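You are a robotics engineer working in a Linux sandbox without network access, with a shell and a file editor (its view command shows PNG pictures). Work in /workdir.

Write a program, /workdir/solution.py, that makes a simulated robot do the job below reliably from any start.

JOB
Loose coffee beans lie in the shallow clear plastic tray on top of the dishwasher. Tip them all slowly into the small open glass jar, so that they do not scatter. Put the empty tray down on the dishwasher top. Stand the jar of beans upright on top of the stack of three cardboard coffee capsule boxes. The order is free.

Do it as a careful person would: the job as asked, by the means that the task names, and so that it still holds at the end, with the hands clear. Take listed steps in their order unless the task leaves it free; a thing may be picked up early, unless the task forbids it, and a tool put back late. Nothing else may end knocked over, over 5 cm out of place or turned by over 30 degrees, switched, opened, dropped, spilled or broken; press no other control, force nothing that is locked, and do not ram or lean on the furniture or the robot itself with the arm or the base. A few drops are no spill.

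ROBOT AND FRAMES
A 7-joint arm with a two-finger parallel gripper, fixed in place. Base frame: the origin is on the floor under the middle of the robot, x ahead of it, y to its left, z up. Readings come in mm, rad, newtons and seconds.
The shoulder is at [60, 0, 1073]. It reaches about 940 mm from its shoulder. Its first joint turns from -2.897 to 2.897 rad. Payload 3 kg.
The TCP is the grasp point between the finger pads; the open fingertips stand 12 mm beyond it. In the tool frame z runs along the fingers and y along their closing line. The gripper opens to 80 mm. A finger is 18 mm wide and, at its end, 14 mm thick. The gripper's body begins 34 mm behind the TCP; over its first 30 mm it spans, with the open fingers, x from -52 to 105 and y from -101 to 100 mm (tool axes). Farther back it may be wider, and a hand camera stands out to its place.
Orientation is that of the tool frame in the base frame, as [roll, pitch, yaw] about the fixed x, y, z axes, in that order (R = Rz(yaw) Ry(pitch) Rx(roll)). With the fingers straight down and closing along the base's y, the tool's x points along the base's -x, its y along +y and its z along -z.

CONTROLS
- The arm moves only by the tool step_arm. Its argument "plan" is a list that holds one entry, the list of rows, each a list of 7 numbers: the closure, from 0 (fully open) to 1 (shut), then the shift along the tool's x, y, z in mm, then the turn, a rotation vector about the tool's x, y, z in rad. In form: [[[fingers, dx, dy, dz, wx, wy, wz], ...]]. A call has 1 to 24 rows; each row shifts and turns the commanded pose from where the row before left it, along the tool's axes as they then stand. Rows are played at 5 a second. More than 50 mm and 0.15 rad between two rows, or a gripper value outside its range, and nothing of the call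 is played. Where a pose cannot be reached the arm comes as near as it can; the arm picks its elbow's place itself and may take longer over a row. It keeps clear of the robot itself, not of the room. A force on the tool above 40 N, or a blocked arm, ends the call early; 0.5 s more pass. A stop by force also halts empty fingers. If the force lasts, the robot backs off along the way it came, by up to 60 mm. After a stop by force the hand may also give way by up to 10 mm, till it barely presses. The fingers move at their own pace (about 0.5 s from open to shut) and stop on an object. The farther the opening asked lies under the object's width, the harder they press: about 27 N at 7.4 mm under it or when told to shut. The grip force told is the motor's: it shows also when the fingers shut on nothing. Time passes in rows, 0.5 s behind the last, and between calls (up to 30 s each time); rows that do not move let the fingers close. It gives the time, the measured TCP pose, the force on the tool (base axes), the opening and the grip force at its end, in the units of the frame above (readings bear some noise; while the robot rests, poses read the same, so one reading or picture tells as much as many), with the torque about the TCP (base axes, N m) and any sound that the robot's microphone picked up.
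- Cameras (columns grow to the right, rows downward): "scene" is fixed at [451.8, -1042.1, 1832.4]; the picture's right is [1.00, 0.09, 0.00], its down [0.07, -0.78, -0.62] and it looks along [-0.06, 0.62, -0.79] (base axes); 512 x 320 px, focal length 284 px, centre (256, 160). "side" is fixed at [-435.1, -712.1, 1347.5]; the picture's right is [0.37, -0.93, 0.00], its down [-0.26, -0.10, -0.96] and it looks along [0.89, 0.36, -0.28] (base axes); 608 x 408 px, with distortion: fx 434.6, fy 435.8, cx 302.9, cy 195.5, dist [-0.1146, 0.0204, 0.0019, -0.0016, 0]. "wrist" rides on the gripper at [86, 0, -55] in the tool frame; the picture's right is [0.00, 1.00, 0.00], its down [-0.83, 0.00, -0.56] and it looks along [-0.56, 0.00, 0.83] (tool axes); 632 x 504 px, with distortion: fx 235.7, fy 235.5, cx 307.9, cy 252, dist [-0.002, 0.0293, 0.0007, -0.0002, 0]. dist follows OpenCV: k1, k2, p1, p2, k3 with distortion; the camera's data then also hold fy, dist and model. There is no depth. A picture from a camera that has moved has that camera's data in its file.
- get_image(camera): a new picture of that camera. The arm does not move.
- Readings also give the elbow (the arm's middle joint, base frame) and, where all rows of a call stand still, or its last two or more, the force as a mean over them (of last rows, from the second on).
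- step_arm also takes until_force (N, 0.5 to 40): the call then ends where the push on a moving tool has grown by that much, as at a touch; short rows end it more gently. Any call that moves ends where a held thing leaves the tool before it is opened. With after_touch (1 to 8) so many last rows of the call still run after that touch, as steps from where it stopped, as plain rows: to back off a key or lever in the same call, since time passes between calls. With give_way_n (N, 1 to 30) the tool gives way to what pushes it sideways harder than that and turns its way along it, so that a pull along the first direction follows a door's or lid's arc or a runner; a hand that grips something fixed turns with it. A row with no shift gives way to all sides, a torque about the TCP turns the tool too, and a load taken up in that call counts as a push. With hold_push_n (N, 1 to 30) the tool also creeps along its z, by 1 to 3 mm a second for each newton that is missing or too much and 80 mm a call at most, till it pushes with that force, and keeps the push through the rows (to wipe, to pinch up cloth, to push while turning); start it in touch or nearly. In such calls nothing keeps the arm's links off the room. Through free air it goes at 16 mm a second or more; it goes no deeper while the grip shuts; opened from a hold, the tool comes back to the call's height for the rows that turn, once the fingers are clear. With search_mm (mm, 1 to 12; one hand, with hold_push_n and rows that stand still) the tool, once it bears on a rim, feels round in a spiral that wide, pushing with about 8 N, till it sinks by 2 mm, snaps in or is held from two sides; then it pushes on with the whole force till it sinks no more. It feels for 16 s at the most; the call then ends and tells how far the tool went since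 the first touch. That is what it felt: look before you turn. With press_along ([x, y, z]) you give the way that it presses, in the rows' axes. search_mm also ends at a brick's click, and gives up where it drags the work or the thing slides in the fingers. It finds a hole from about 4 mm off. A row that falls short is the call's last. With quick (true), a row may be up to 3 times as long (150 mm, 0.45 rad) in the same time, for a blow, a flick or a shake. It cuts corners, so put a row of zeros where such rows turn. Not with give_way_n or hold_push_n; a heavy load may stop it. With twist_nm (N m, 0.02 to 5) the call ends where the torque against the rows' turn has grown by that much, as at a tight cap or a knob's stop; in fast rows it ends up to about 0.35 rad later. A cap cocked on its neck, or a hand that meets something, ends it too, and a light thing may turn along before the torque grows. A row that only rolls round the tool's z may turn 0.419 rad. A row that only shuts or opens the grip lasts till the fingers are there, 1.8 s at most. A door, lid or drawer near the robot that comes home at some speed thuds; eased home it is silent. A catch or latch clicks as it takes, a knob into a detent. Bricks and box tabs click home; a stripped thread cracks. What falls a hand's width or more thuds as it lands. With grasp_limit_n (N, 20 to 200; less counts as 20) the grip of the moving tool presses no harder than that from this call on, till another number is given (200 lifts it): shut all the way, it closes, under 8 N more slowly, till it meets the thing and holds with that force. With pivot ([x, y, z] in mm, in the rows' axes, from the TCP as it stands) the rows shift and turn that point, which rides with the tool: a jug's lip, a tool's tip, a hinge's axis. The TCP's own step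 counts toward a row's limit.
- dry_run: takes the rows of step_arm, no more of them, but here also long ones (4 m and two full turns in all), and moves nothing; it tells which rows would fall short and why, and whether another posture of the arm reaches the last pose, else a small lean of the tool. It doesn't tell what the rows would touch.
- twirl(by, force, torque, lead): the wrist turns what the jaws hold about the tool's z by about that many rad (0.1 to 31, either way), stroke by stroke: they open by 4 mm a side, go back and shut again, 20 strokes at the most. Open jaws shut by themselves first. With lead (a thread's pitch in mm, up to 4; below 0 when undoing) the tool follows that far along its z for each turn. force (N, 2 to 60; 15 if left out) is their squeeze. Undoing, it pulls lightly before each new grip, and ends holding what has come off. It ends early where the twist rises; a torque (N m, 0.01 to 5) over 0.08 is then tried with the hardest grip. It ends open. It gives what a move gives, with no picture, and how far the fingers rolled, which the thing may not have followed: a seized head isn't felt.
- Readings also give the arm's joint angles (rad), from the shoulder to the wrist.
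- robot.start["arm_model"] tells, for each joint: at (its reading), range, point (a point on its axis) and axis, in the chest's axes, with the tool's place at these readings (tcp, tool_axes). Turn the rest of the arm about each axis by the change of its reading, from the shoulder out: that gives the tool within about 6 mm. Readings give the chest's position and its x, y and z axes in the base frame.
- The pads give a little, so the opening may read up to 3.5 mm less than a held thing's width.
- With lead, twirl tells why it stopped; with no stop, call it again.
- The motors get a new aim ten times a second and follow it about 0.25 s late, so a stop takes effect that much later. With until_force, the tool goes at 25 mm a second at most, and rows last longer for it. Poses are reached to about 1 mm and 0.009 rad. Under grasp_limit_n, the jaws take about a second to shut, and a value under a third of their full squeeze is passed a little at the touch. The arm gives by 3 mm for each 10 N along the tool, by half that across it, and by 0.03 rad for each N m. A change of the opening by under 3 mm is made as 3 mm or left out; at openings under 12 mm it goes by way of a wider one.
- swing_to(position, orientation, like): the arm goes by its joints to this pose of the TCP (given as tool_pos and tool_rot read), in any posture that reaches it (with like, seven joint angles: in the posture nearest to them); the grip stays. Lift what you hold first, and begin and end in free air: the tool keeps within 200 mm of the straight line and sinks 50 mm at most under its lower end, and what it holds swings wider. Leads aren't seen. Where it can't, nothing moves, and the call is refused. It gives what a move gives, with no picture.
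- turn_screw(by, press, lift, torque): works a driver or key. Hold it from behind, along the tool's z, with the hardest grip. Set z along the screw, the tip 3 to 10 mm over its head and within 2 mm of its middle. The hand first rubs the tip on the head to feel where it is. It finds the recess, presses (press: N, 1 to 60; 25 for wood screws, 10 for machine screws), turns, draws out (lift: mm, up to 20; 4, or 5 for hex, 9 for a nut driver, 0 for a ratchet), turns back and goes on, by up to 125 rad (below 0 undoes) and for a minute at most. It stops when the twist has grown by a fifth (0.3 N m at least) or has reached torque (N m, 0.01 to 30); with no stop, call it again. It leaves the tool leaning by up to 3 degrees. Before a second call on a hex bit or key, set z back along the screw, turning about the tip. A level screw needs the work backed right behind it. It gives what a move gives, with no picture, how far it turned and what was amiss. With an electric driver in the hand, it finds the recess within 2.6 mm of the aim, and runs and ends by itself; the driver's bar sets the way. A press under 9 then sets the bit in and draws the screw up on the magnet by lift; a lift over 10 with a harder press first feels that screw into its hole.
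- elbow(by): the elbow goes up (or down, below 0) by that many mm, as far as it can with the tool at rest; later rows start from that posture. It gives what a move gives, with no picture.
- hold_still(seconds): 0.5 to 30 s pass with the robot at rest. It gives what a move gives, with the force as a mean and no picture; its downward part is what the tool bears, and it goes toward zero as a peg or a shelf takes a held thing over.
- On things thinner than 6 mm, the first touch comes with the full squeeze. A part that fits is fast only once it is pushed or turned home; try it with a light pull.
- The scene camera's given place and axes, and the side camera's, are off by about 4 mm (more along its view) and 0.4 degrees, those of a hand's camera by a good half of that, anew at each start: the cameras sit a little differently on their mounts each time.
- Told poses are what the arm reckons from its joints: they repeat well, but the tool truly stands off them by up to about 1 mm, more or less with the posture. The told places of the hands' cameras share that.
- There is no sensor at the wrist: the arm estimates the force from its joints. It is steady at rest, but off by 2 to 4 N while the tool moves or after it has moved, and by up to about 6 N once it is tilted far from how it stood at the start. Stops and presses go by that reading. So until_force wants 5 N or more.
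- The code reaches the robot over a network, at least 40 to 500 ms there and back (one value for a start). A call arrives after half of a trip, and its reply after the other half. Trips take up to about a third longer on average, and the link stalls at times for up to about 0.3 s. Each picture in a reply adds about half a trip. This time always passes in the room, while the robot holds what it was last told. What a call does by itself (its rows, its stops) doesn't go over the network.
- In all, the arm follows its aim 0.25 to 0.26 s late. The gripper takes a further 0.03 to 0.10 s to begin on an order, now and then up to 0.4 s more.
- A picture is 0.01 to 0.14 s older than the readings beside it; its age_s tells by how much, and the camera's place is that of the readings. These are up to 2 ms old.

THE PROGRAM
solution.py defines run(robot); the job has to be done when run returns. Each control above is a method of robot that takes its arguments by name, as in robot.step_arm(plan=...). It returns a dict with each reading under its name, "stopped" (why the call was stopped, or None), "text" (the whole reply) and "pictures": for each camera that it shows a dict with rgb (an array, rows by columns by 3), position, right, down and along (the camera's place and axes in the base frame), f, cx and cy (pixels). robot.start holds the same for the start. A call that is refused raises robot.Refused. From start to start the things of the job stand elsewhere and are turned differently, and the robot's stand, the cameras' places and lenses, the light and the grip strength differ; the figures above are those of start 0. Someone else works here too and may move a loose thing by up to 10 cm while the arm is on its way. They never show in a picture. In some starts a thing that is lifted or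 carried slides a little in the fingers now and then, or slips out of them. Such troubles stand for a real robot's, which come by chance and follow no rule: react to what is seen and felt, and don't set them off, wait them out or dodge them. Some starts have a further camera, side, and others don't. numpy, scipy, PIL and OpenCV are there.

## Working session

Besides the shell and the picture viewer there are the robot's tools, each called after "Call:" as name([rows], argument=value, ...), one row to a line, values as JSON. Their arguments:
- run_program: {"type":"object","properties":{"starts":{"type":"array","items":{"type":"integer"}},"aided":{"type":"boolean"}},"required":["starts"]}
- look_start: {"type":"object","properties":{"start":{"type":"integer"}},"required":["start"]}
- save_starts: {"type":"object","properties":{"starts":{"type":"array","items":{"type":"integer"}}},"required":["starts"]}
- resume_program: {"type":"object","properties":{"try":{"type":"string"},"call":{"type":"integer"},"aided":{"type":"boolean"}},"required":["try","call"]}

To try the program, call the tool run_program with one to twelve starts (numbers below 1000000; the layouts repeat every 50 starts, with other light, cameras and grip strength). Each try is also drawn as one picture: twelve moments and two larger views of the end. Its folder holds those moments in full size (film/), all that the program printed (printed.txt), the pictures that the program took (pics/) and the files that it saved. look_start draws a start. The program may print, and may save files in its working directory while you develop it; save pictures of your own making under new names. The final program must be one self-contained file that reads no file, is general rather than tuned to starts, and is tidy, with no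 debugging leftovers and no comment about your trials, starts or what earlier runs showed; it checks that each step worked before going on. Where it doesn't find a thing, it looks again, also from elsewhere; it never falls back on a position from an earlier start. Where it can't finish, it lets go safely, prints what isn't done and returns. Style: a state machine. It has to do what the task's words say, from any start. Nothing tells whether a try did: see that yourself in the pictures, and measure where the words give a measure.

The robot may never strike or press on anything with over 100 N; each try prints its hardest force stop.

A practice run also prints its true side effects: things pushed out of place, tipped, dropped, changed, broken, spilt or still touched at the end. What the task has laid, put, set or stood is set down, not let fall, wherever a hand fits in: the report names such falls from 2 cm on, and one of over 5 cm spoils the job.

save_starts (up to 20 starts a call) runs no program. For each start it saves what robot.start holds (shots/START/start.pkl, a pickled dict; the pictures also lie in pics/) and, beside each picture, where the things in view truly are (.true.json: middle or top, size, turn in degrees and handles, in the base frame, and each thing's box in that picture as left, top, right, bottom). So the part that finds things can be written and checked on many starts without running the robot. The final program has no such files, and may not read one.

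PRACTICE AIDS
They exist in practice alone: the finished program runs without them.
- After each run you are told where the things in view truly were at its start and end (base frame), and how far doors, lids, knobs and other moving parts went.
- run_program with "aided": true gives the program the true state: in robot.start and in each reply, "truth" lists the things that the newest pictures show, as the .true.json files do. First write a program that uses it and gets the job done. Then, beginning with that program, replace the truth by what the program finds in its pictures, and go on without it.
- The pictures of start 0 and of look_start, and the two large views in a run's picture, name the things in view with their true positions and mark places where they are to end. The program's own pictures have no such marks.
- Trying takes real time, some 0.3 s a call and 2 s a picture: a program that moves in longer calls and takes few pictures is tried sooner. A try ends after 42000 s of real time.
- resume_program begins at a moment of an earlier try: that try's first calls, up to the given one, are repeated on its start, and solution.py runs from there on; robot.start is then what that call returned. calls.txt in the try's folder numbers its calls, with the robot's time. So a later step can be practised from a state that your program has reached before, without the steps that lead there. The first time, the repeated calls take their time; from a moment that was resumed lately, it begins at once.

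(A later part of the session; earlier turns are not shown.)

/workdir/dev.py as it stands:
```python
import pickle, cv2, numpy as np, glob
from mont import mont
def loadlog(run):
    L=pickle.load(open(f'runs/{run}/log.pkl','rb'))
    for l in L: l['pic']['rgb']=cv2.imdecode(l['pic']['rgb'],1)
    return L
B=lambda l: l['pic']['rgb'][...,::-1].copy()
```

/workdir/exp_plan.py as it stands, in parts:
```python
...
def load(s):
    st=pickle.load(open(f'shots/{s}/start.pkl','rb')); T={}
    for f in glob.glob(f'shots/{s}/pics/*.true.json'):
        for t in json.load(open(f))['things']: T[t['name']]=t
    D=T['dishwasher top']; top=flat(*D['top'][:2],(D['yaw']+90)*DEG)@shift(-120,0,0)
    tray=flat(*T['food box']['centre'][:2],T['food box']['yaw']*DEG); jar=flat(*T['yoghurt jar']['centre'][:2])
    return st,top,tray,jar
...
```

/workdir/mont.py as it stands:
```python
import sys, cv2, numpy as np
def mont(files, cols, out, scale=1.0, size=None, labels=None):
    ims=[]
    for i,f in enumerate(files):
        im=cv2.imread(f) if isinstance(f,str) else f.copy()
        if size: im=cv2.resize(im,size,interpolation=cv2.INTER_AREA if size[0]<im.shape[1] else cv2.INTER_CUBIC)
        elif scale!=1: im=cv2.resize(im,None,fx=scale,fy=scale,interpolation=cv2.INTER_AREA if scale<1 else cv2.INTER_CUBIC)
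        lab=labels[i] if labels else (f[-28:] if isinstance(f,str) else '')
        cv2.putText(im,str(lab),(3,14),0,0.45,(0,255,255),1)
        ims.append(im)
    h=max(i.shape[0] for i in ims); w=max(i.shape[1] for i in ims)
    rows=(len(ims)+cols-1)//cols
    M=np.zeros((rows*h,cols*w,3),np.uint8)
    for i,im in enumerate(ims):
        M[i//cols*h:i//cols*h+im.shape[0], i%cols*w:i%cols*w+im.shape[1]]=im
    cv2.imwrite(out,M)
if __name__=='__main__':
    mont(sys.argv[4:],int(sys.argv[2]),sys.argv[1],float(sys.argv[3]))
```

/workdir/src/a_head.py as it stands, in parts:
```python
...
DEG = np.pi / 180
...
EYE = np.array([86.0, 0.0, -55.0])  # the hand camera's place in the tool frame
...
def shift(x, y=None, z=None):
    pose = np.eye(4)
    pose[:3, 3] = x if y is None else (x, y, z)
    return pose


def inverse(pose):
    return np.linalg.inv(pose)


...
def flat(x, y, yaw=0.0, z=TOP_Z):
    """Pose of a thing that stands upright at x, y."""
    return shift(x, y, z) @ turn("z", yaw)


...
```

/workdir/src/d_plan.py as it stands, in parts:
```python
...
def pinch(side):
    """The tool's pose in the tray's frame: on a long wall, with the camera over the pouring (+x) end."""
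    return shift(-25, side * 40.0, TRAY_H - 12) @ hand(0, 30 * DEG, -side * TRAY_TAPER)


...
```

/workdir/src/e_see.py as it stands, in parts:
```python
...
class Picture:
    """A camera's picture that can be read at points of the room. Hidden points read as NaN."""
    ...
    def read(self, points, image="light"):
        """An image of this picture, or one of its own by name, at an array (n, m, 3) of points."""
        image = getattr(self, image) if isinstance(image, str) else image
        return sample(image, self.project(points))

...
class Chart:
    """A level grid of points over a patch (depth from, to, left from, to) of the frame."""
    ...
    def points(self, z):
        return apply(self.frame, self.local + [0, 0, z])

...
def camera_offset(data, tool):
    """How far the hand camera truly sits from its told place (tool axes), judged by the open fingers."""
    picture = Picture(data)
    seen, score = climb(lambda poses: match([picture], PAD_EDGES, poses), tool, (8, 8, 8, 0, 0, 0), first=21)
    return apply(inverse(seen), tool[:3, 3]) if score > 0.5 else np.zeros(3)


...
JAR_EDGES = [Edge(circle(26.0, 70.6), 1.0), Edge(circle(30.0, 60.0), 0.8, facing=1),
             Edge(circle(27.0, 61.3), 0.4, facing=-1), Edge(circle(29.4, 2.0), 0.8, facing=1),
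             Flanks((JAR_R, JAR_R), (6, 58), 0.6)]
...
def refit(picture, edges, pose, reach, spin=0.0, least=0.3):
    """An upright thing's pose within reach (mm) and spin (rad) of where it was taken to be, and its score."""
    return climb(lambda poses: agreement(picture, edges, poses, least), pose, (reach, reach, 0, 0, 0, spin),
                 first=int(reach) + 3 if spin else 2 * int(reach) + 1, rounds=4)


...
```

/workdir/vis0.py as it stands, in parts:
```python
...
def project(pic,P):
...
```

View /workdir/v/ver4.png

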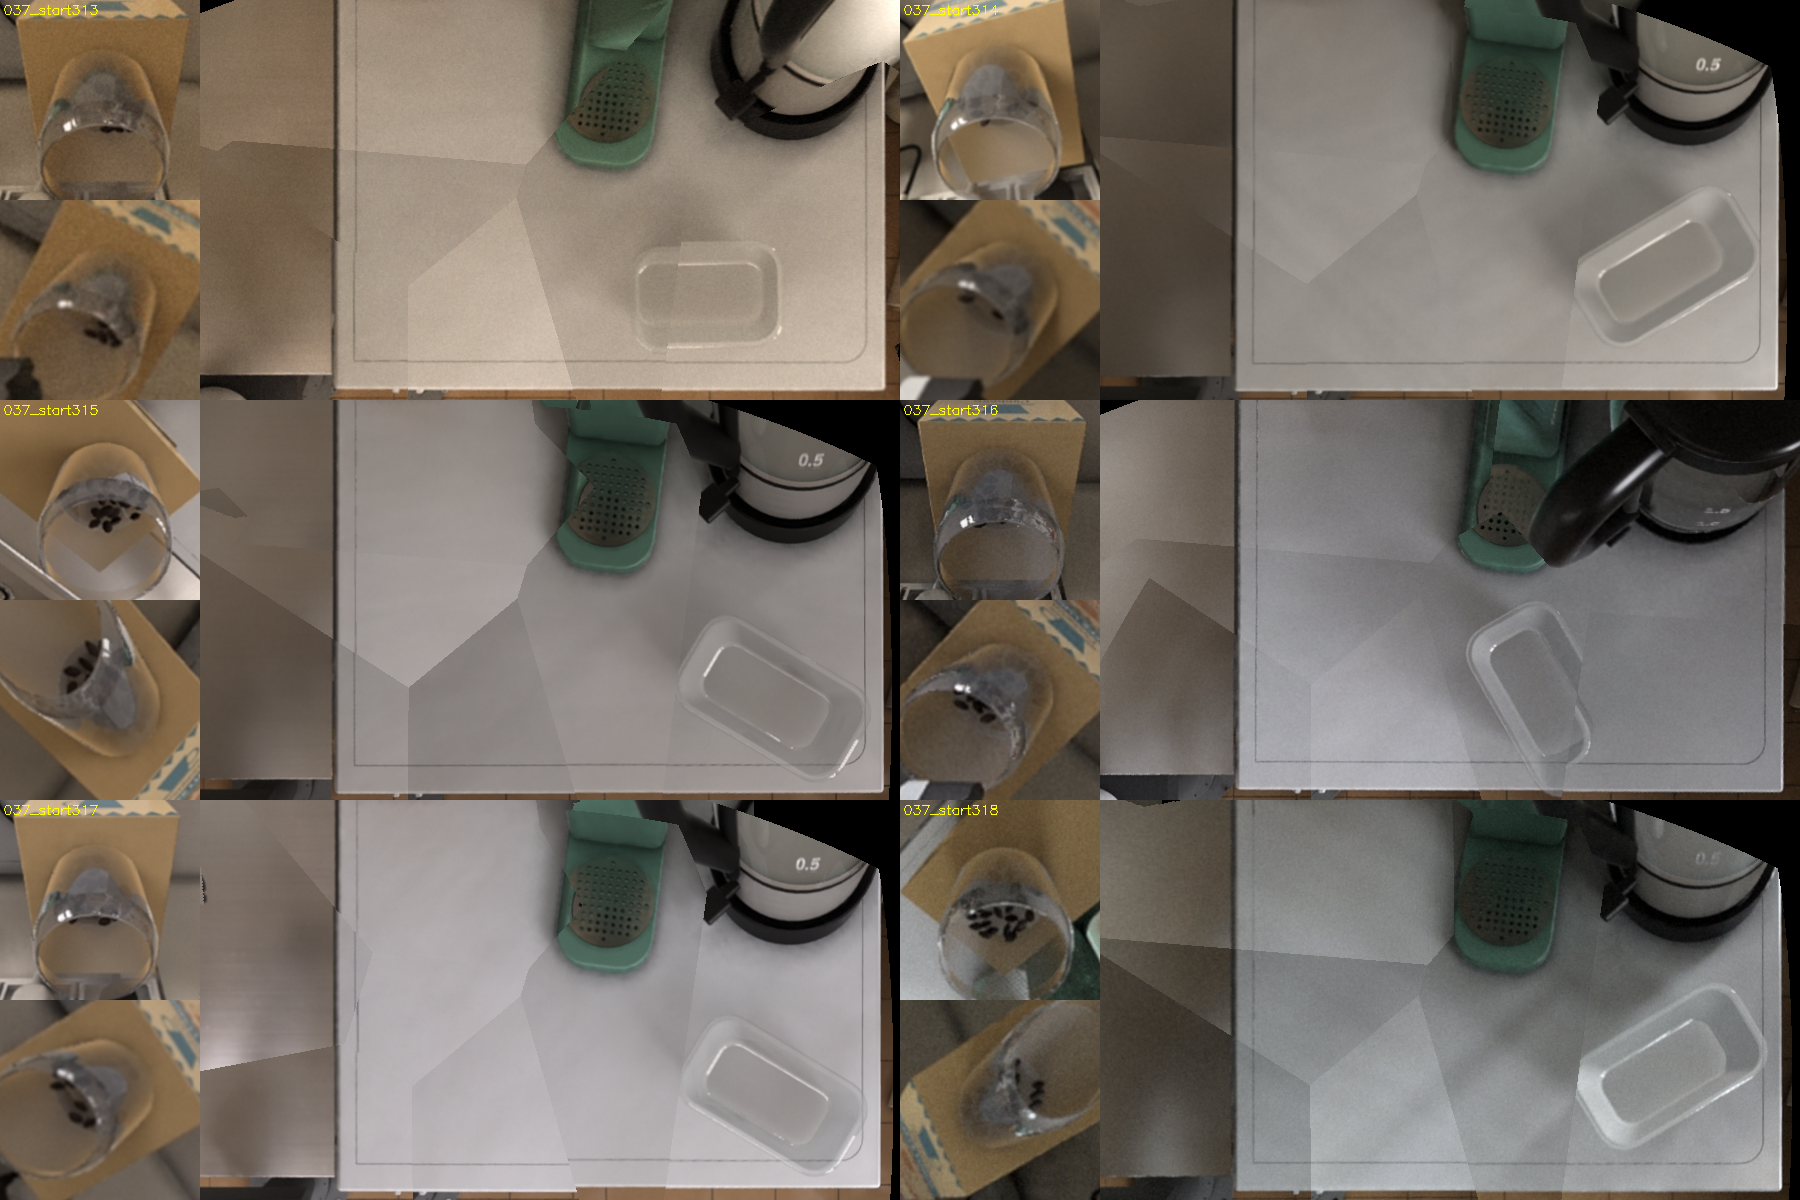

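View /workdir/v/ver5.png

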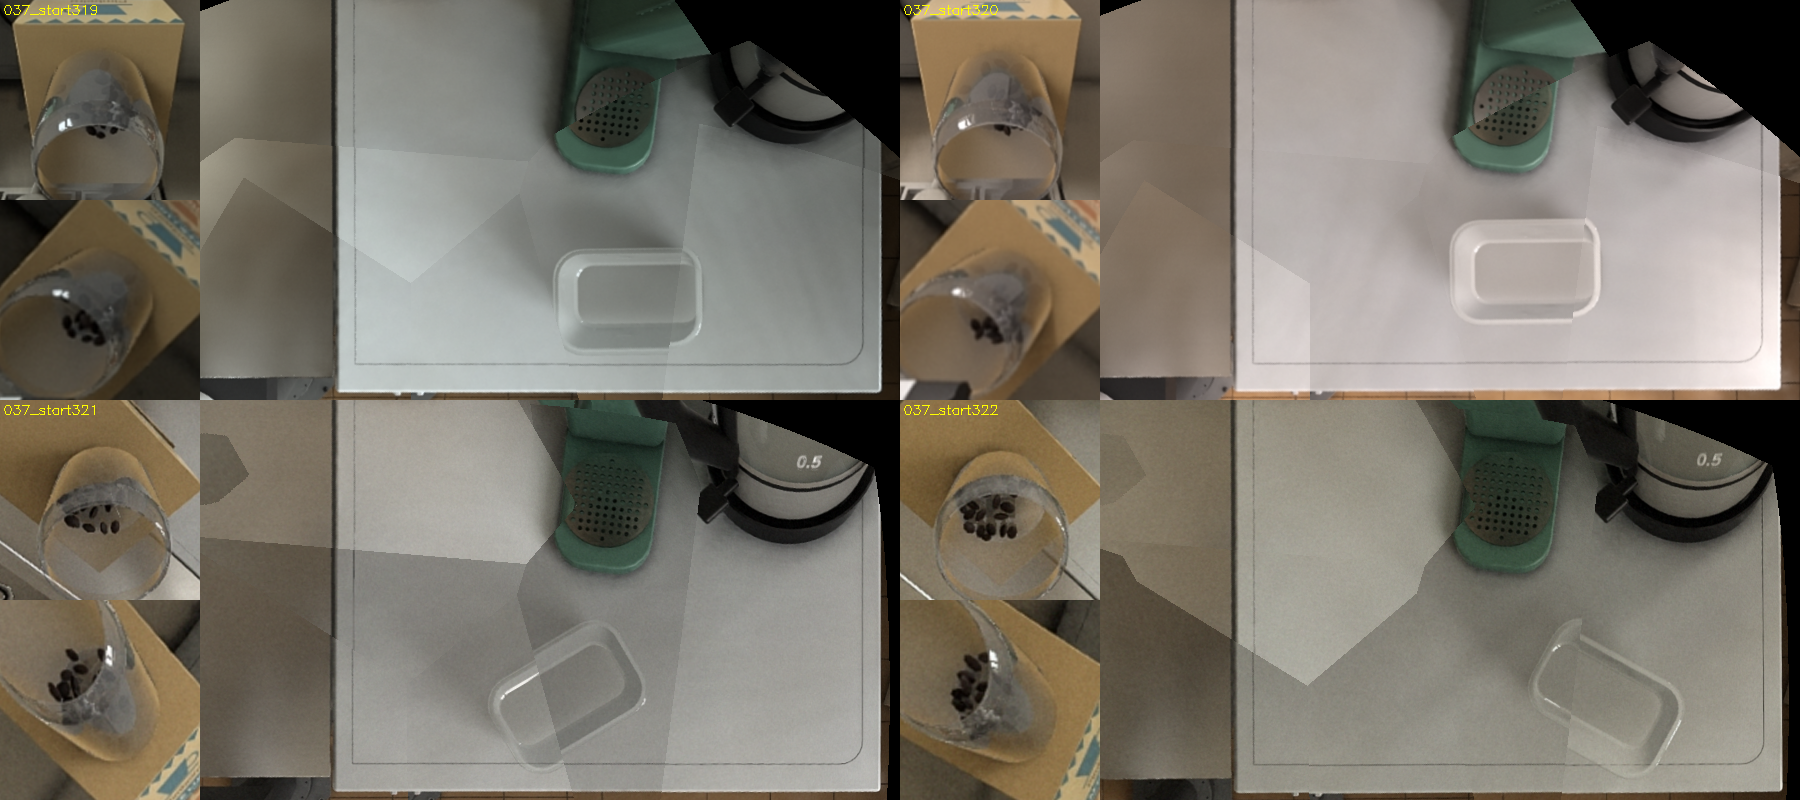

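```bash
cd /workdir && cat > count.py <<'E'
# count.py OUT runs...: the beans in the tray at first and in the jar at its last top-down view; lists bean pick-ups
from lib import *
import sys,warnings; warnings.simplefilter('ignore')
C=np.eye(4); C[:3,:3]=np.array([[0,1,0],[-.827,0,-.5622],[-.5622,0,.827]]).T; C[:3,3]=EYE
tiles=[]
for run in sys.argv[2:]:
    fs=sorted(glob.glob(f'runs/{run}/pics/*wrist.json')); tray=jar=None; low=[]
    d=json.load(open(fs[0])); d['rgb']=cv2.imread(fs[0][:-5]+'.png')[...,::-1]; off=camera_offset(d,Picture(d).pose@inverse(C))
    for f in fs:
        d=json.load(open(f)); cam=shift(d['position']); cam[:3,:3]=np.array([d['right'],d['down'],d['along']]).T; tool=cam@inverse(C)
        def pic():
            d['rgb']=cv2.imread(f[:-5]+'.png'); p=Picture(d,tool[:3,:3]@off); p.raw=d['rgb'].astype(np.float32); return p
        if abs(tool[2,3]-(850+12+65))<2.5 and tool[2,2]<-0.995: low.append(f[-14:-11])
        if tray is None:
            for side in (1,-1):
                t=tool@inverse(pinch(side))
                if abs(t[2,3]-850)<4 and t[2,2]>0.995:
                    tray=pic().read(Chart(t,(-75,75,-42,42),0.3).points(3),'raw')
        if abs(d['position'][2]-1090)<4:
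            p=pic(); j,s=refit(p,JAR_EDGES,flat(*d['position'][:2]),10)
            if s>0.6: jar=cv2.remap(p.raw,p.project(Chart(j,(-31.25,31.25,-31.25,31.25),0.125).points(4)).astype(np.float32),None,cv2.INTER_CUBIC)
    im=np.nan_to_num(np.hstack([tray,jar])).clip(0,255); tiles.append((255*(im/255)**0.6).astype(np.uint8)); print(run,'bean pick-ups at',low)
mont(tiles,2,sys.argv[1],labels=sys.argv[2:])
E
python3 count.py v/cnt1.png 037_start313 037_start314 037_start315 037_start316 037_start317 037_start318; python3 count.py v/cnt2.png 037_start319 037_start320 037_start321 037_start322
python3 - <<'E'
from lib import *
C=np.eye(4); C[:3,:3]=np.array([[0,1,0],[-.827,0,-.5622],[-.5622,0,.827]]).T; C[:3,3]=EYE
for run in ('037_start315','037_start316'):
  print(run); o=[]
  for f in sorted(glob.glob(f'runs/{run}/pics/*wrist.json'))[6:-7]:
    d=json.load(open(f)); cam=shift(d['position']); cam[:3,:3]=np.array([d['right'],d['down'],d['along']]).T; tool=cam@inverse(C)
    o.append('%s z%.0f t%.0f'%(f[-14:-11],tool[2,3]-850,np.arccos(-tool[2,2].clip(-1,1))/DEG))
  print('; '.join(o))
E
```

```text
037_start313 bean pick-ups at []
037_start314 bean pick-ups at []
037_start315 bean pick-ups at []
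037_start316 bean pick-ups at []
037_start317 bean pick-ups at []
037_start318 bean pick-ups at []
037_start319 bean pick-ups at []
037_start320 bean pick-ups at []
037_start321 bean pick-ups at []
037_start322 bean pick-ups at []
037_start315
016 z159 t20; 022 z114 t31; 024 z114 t31; 028 z49 t31; 031 z71 t31; 034 z136 t31; 036 z137 t31; 039 z137 t31; 041 z71 t31; 044 z128 t16; 046 z172 t29; 049 z189 t46; 051 z194 t58; 054 z197 t71; 056 z193 t78; 059 z189 t84; 061 z185 t90; 064 z178 t98; 067 z74 t30; 070 z139 t31; 073 z140 t30; 075 z139 t31; 078 z49 t31; 081 z114 t31; 084 z159 t20; 086 z158 t20; 093 z446 t20; 102 z109 t18; 104 z109 t18; 108 z45 t18; 111 z66 t18; 113 z66 t18; 121 z159 t20; 123 z157 t20; 125 z289 t20; 128 z289 t20; 130 z160 t20; 136 z107 t10; 138 z107 t10; 141 z42 t10; 144 z64 t10; 147 z135 t10; 149 z313 t10; 151 z350 t10; 153 z349 t10; 156 z307 t10; 159 z371 t10; 161 z445 t20
037_start316
016 z158 t20; 023 z114 t31; 026 z114 t31; 030 z48 t31; 033 z72 t31; 036 z135 t31; 038 z135 t31; 041 z136 t31; 043 z135 t33; 046 z69 t33; 048 z125 t13; 051 z169 t23; 053 z188 t40; 056 z194 t54; 059 z194 t66; 061 z194 t73; 064 z190 t81; 066 z186 t87; 069 z181 t95; 072 z70 t32; 075 z134 t32; 078 z134 t32; 080 z135 t32; 083 z135 t32; 086 z47 t32; 089 z112 t32; 092 z159 t20; 094 z159 t20; 097 z446 t20; 103 z104 t1; 105 z103 t0; 109 z37 t0; 112 z60 t0; 114 z130 t0; 117 z61 t0; 120 z127 t0; 123 z158 t20; 125 z158 t20; 128 z103 t0; 130 z103 t1; 133 z38 t0; 136 z59 t0; 139 z131 t0; 141 z309 t0; 143 z343 t0; 145 z343 t0; 148 z302 t0; 151 z366 t1; 153 z447 t20; 157 z159 t20
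```

View /workdir/v/cnt1.png

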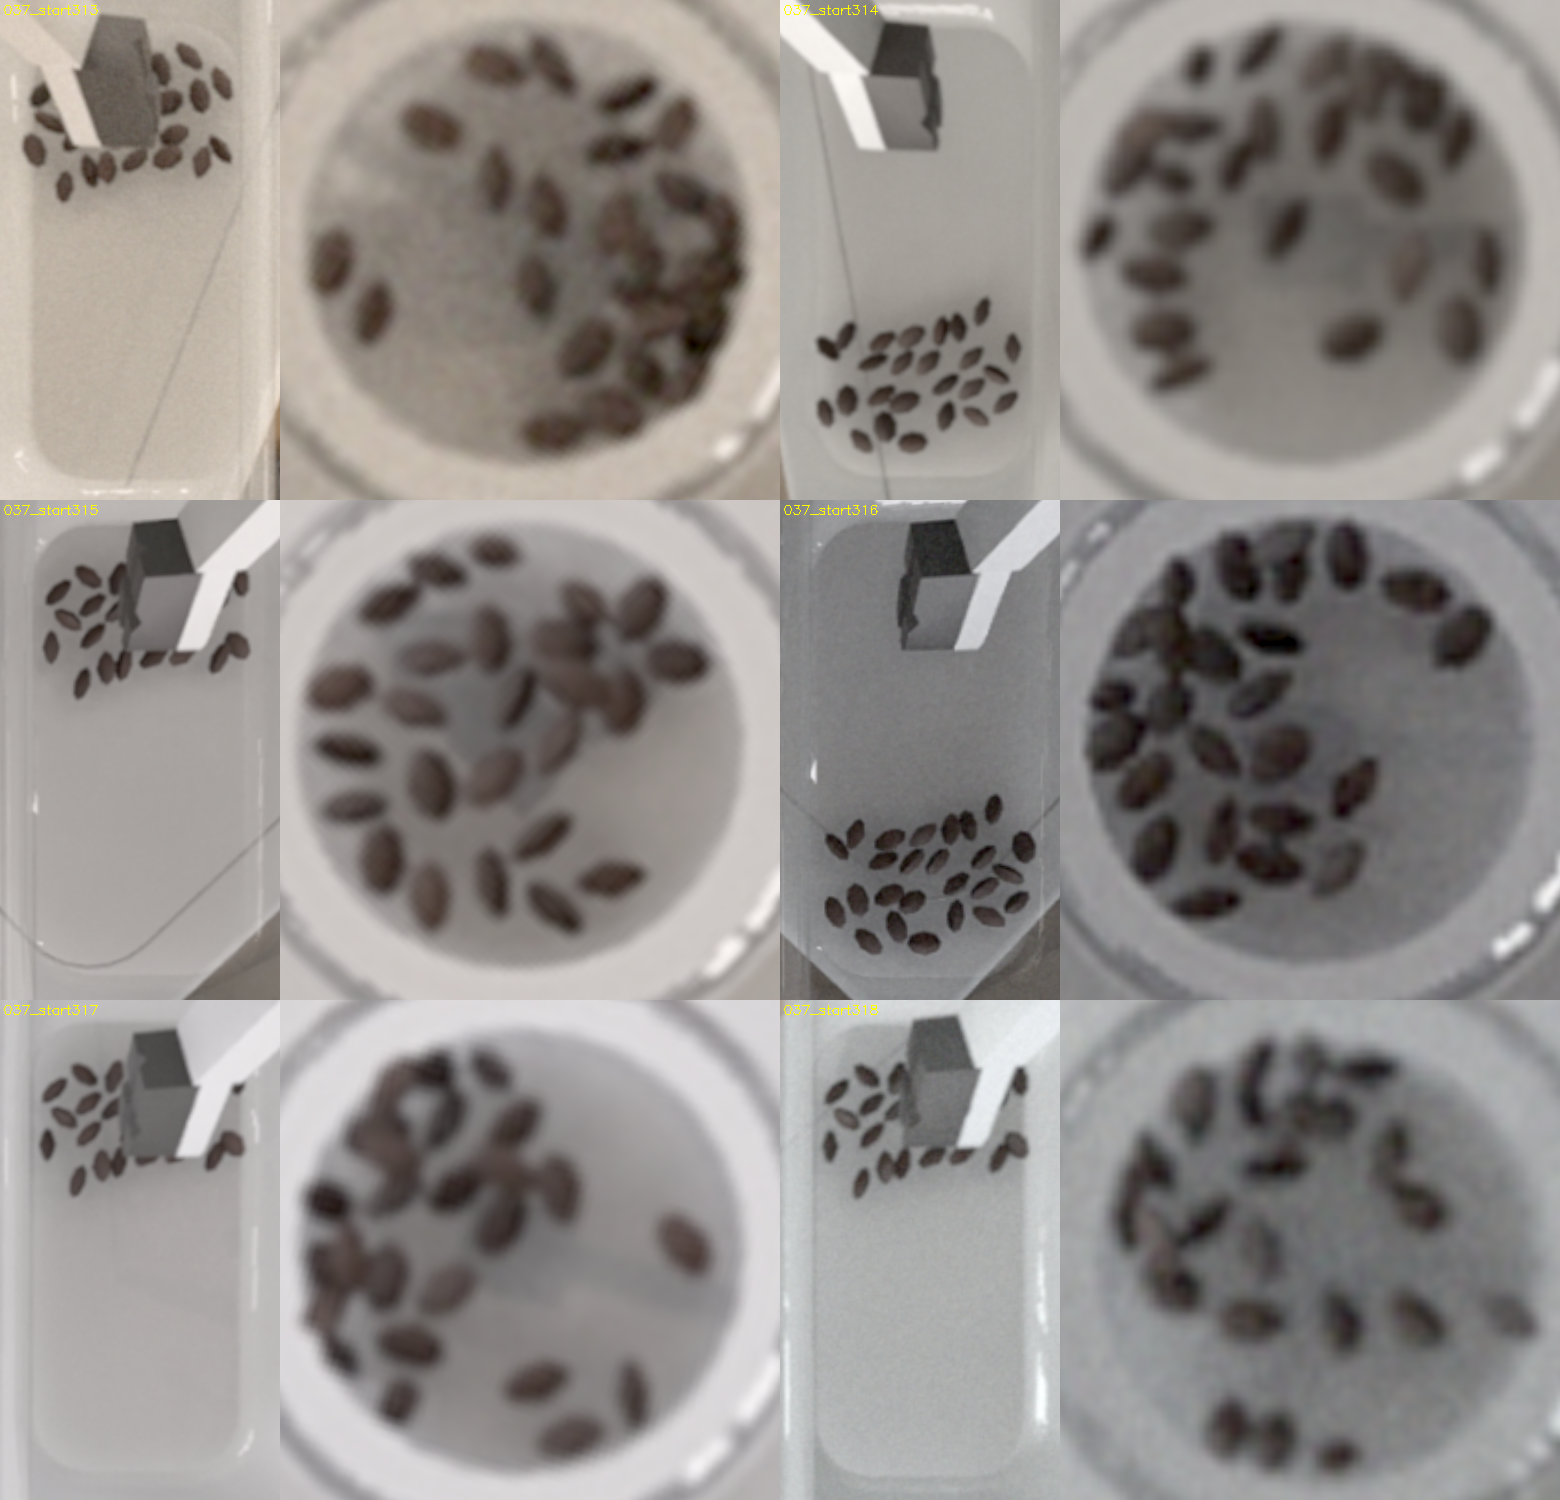

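View /workdir/v/cnt2.png

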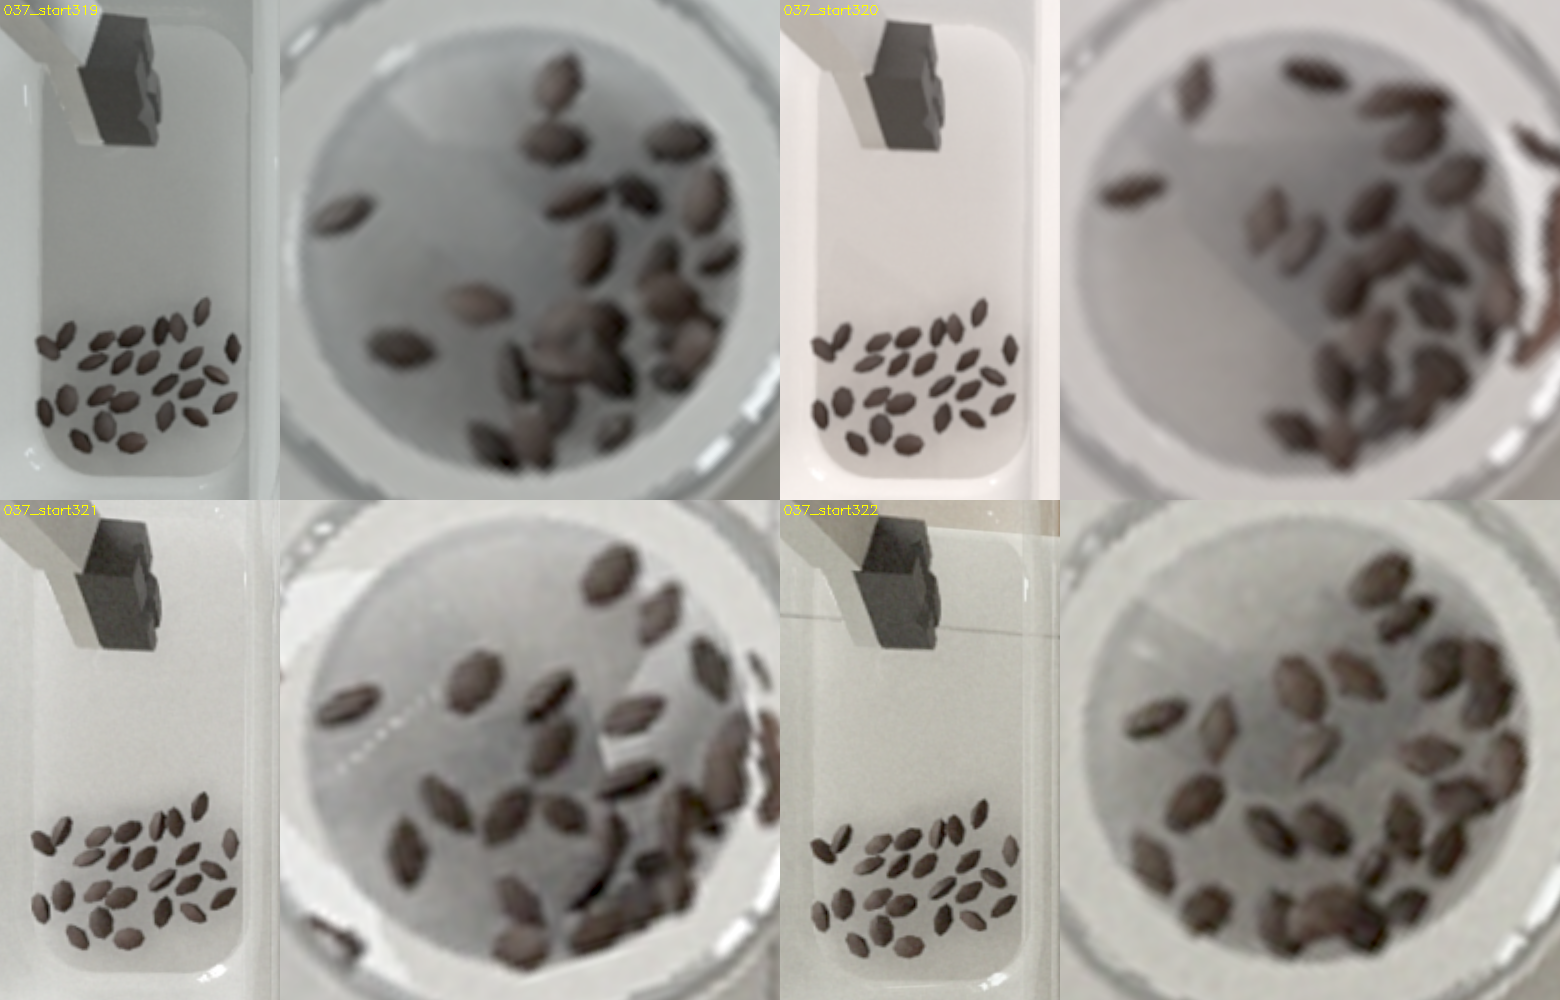

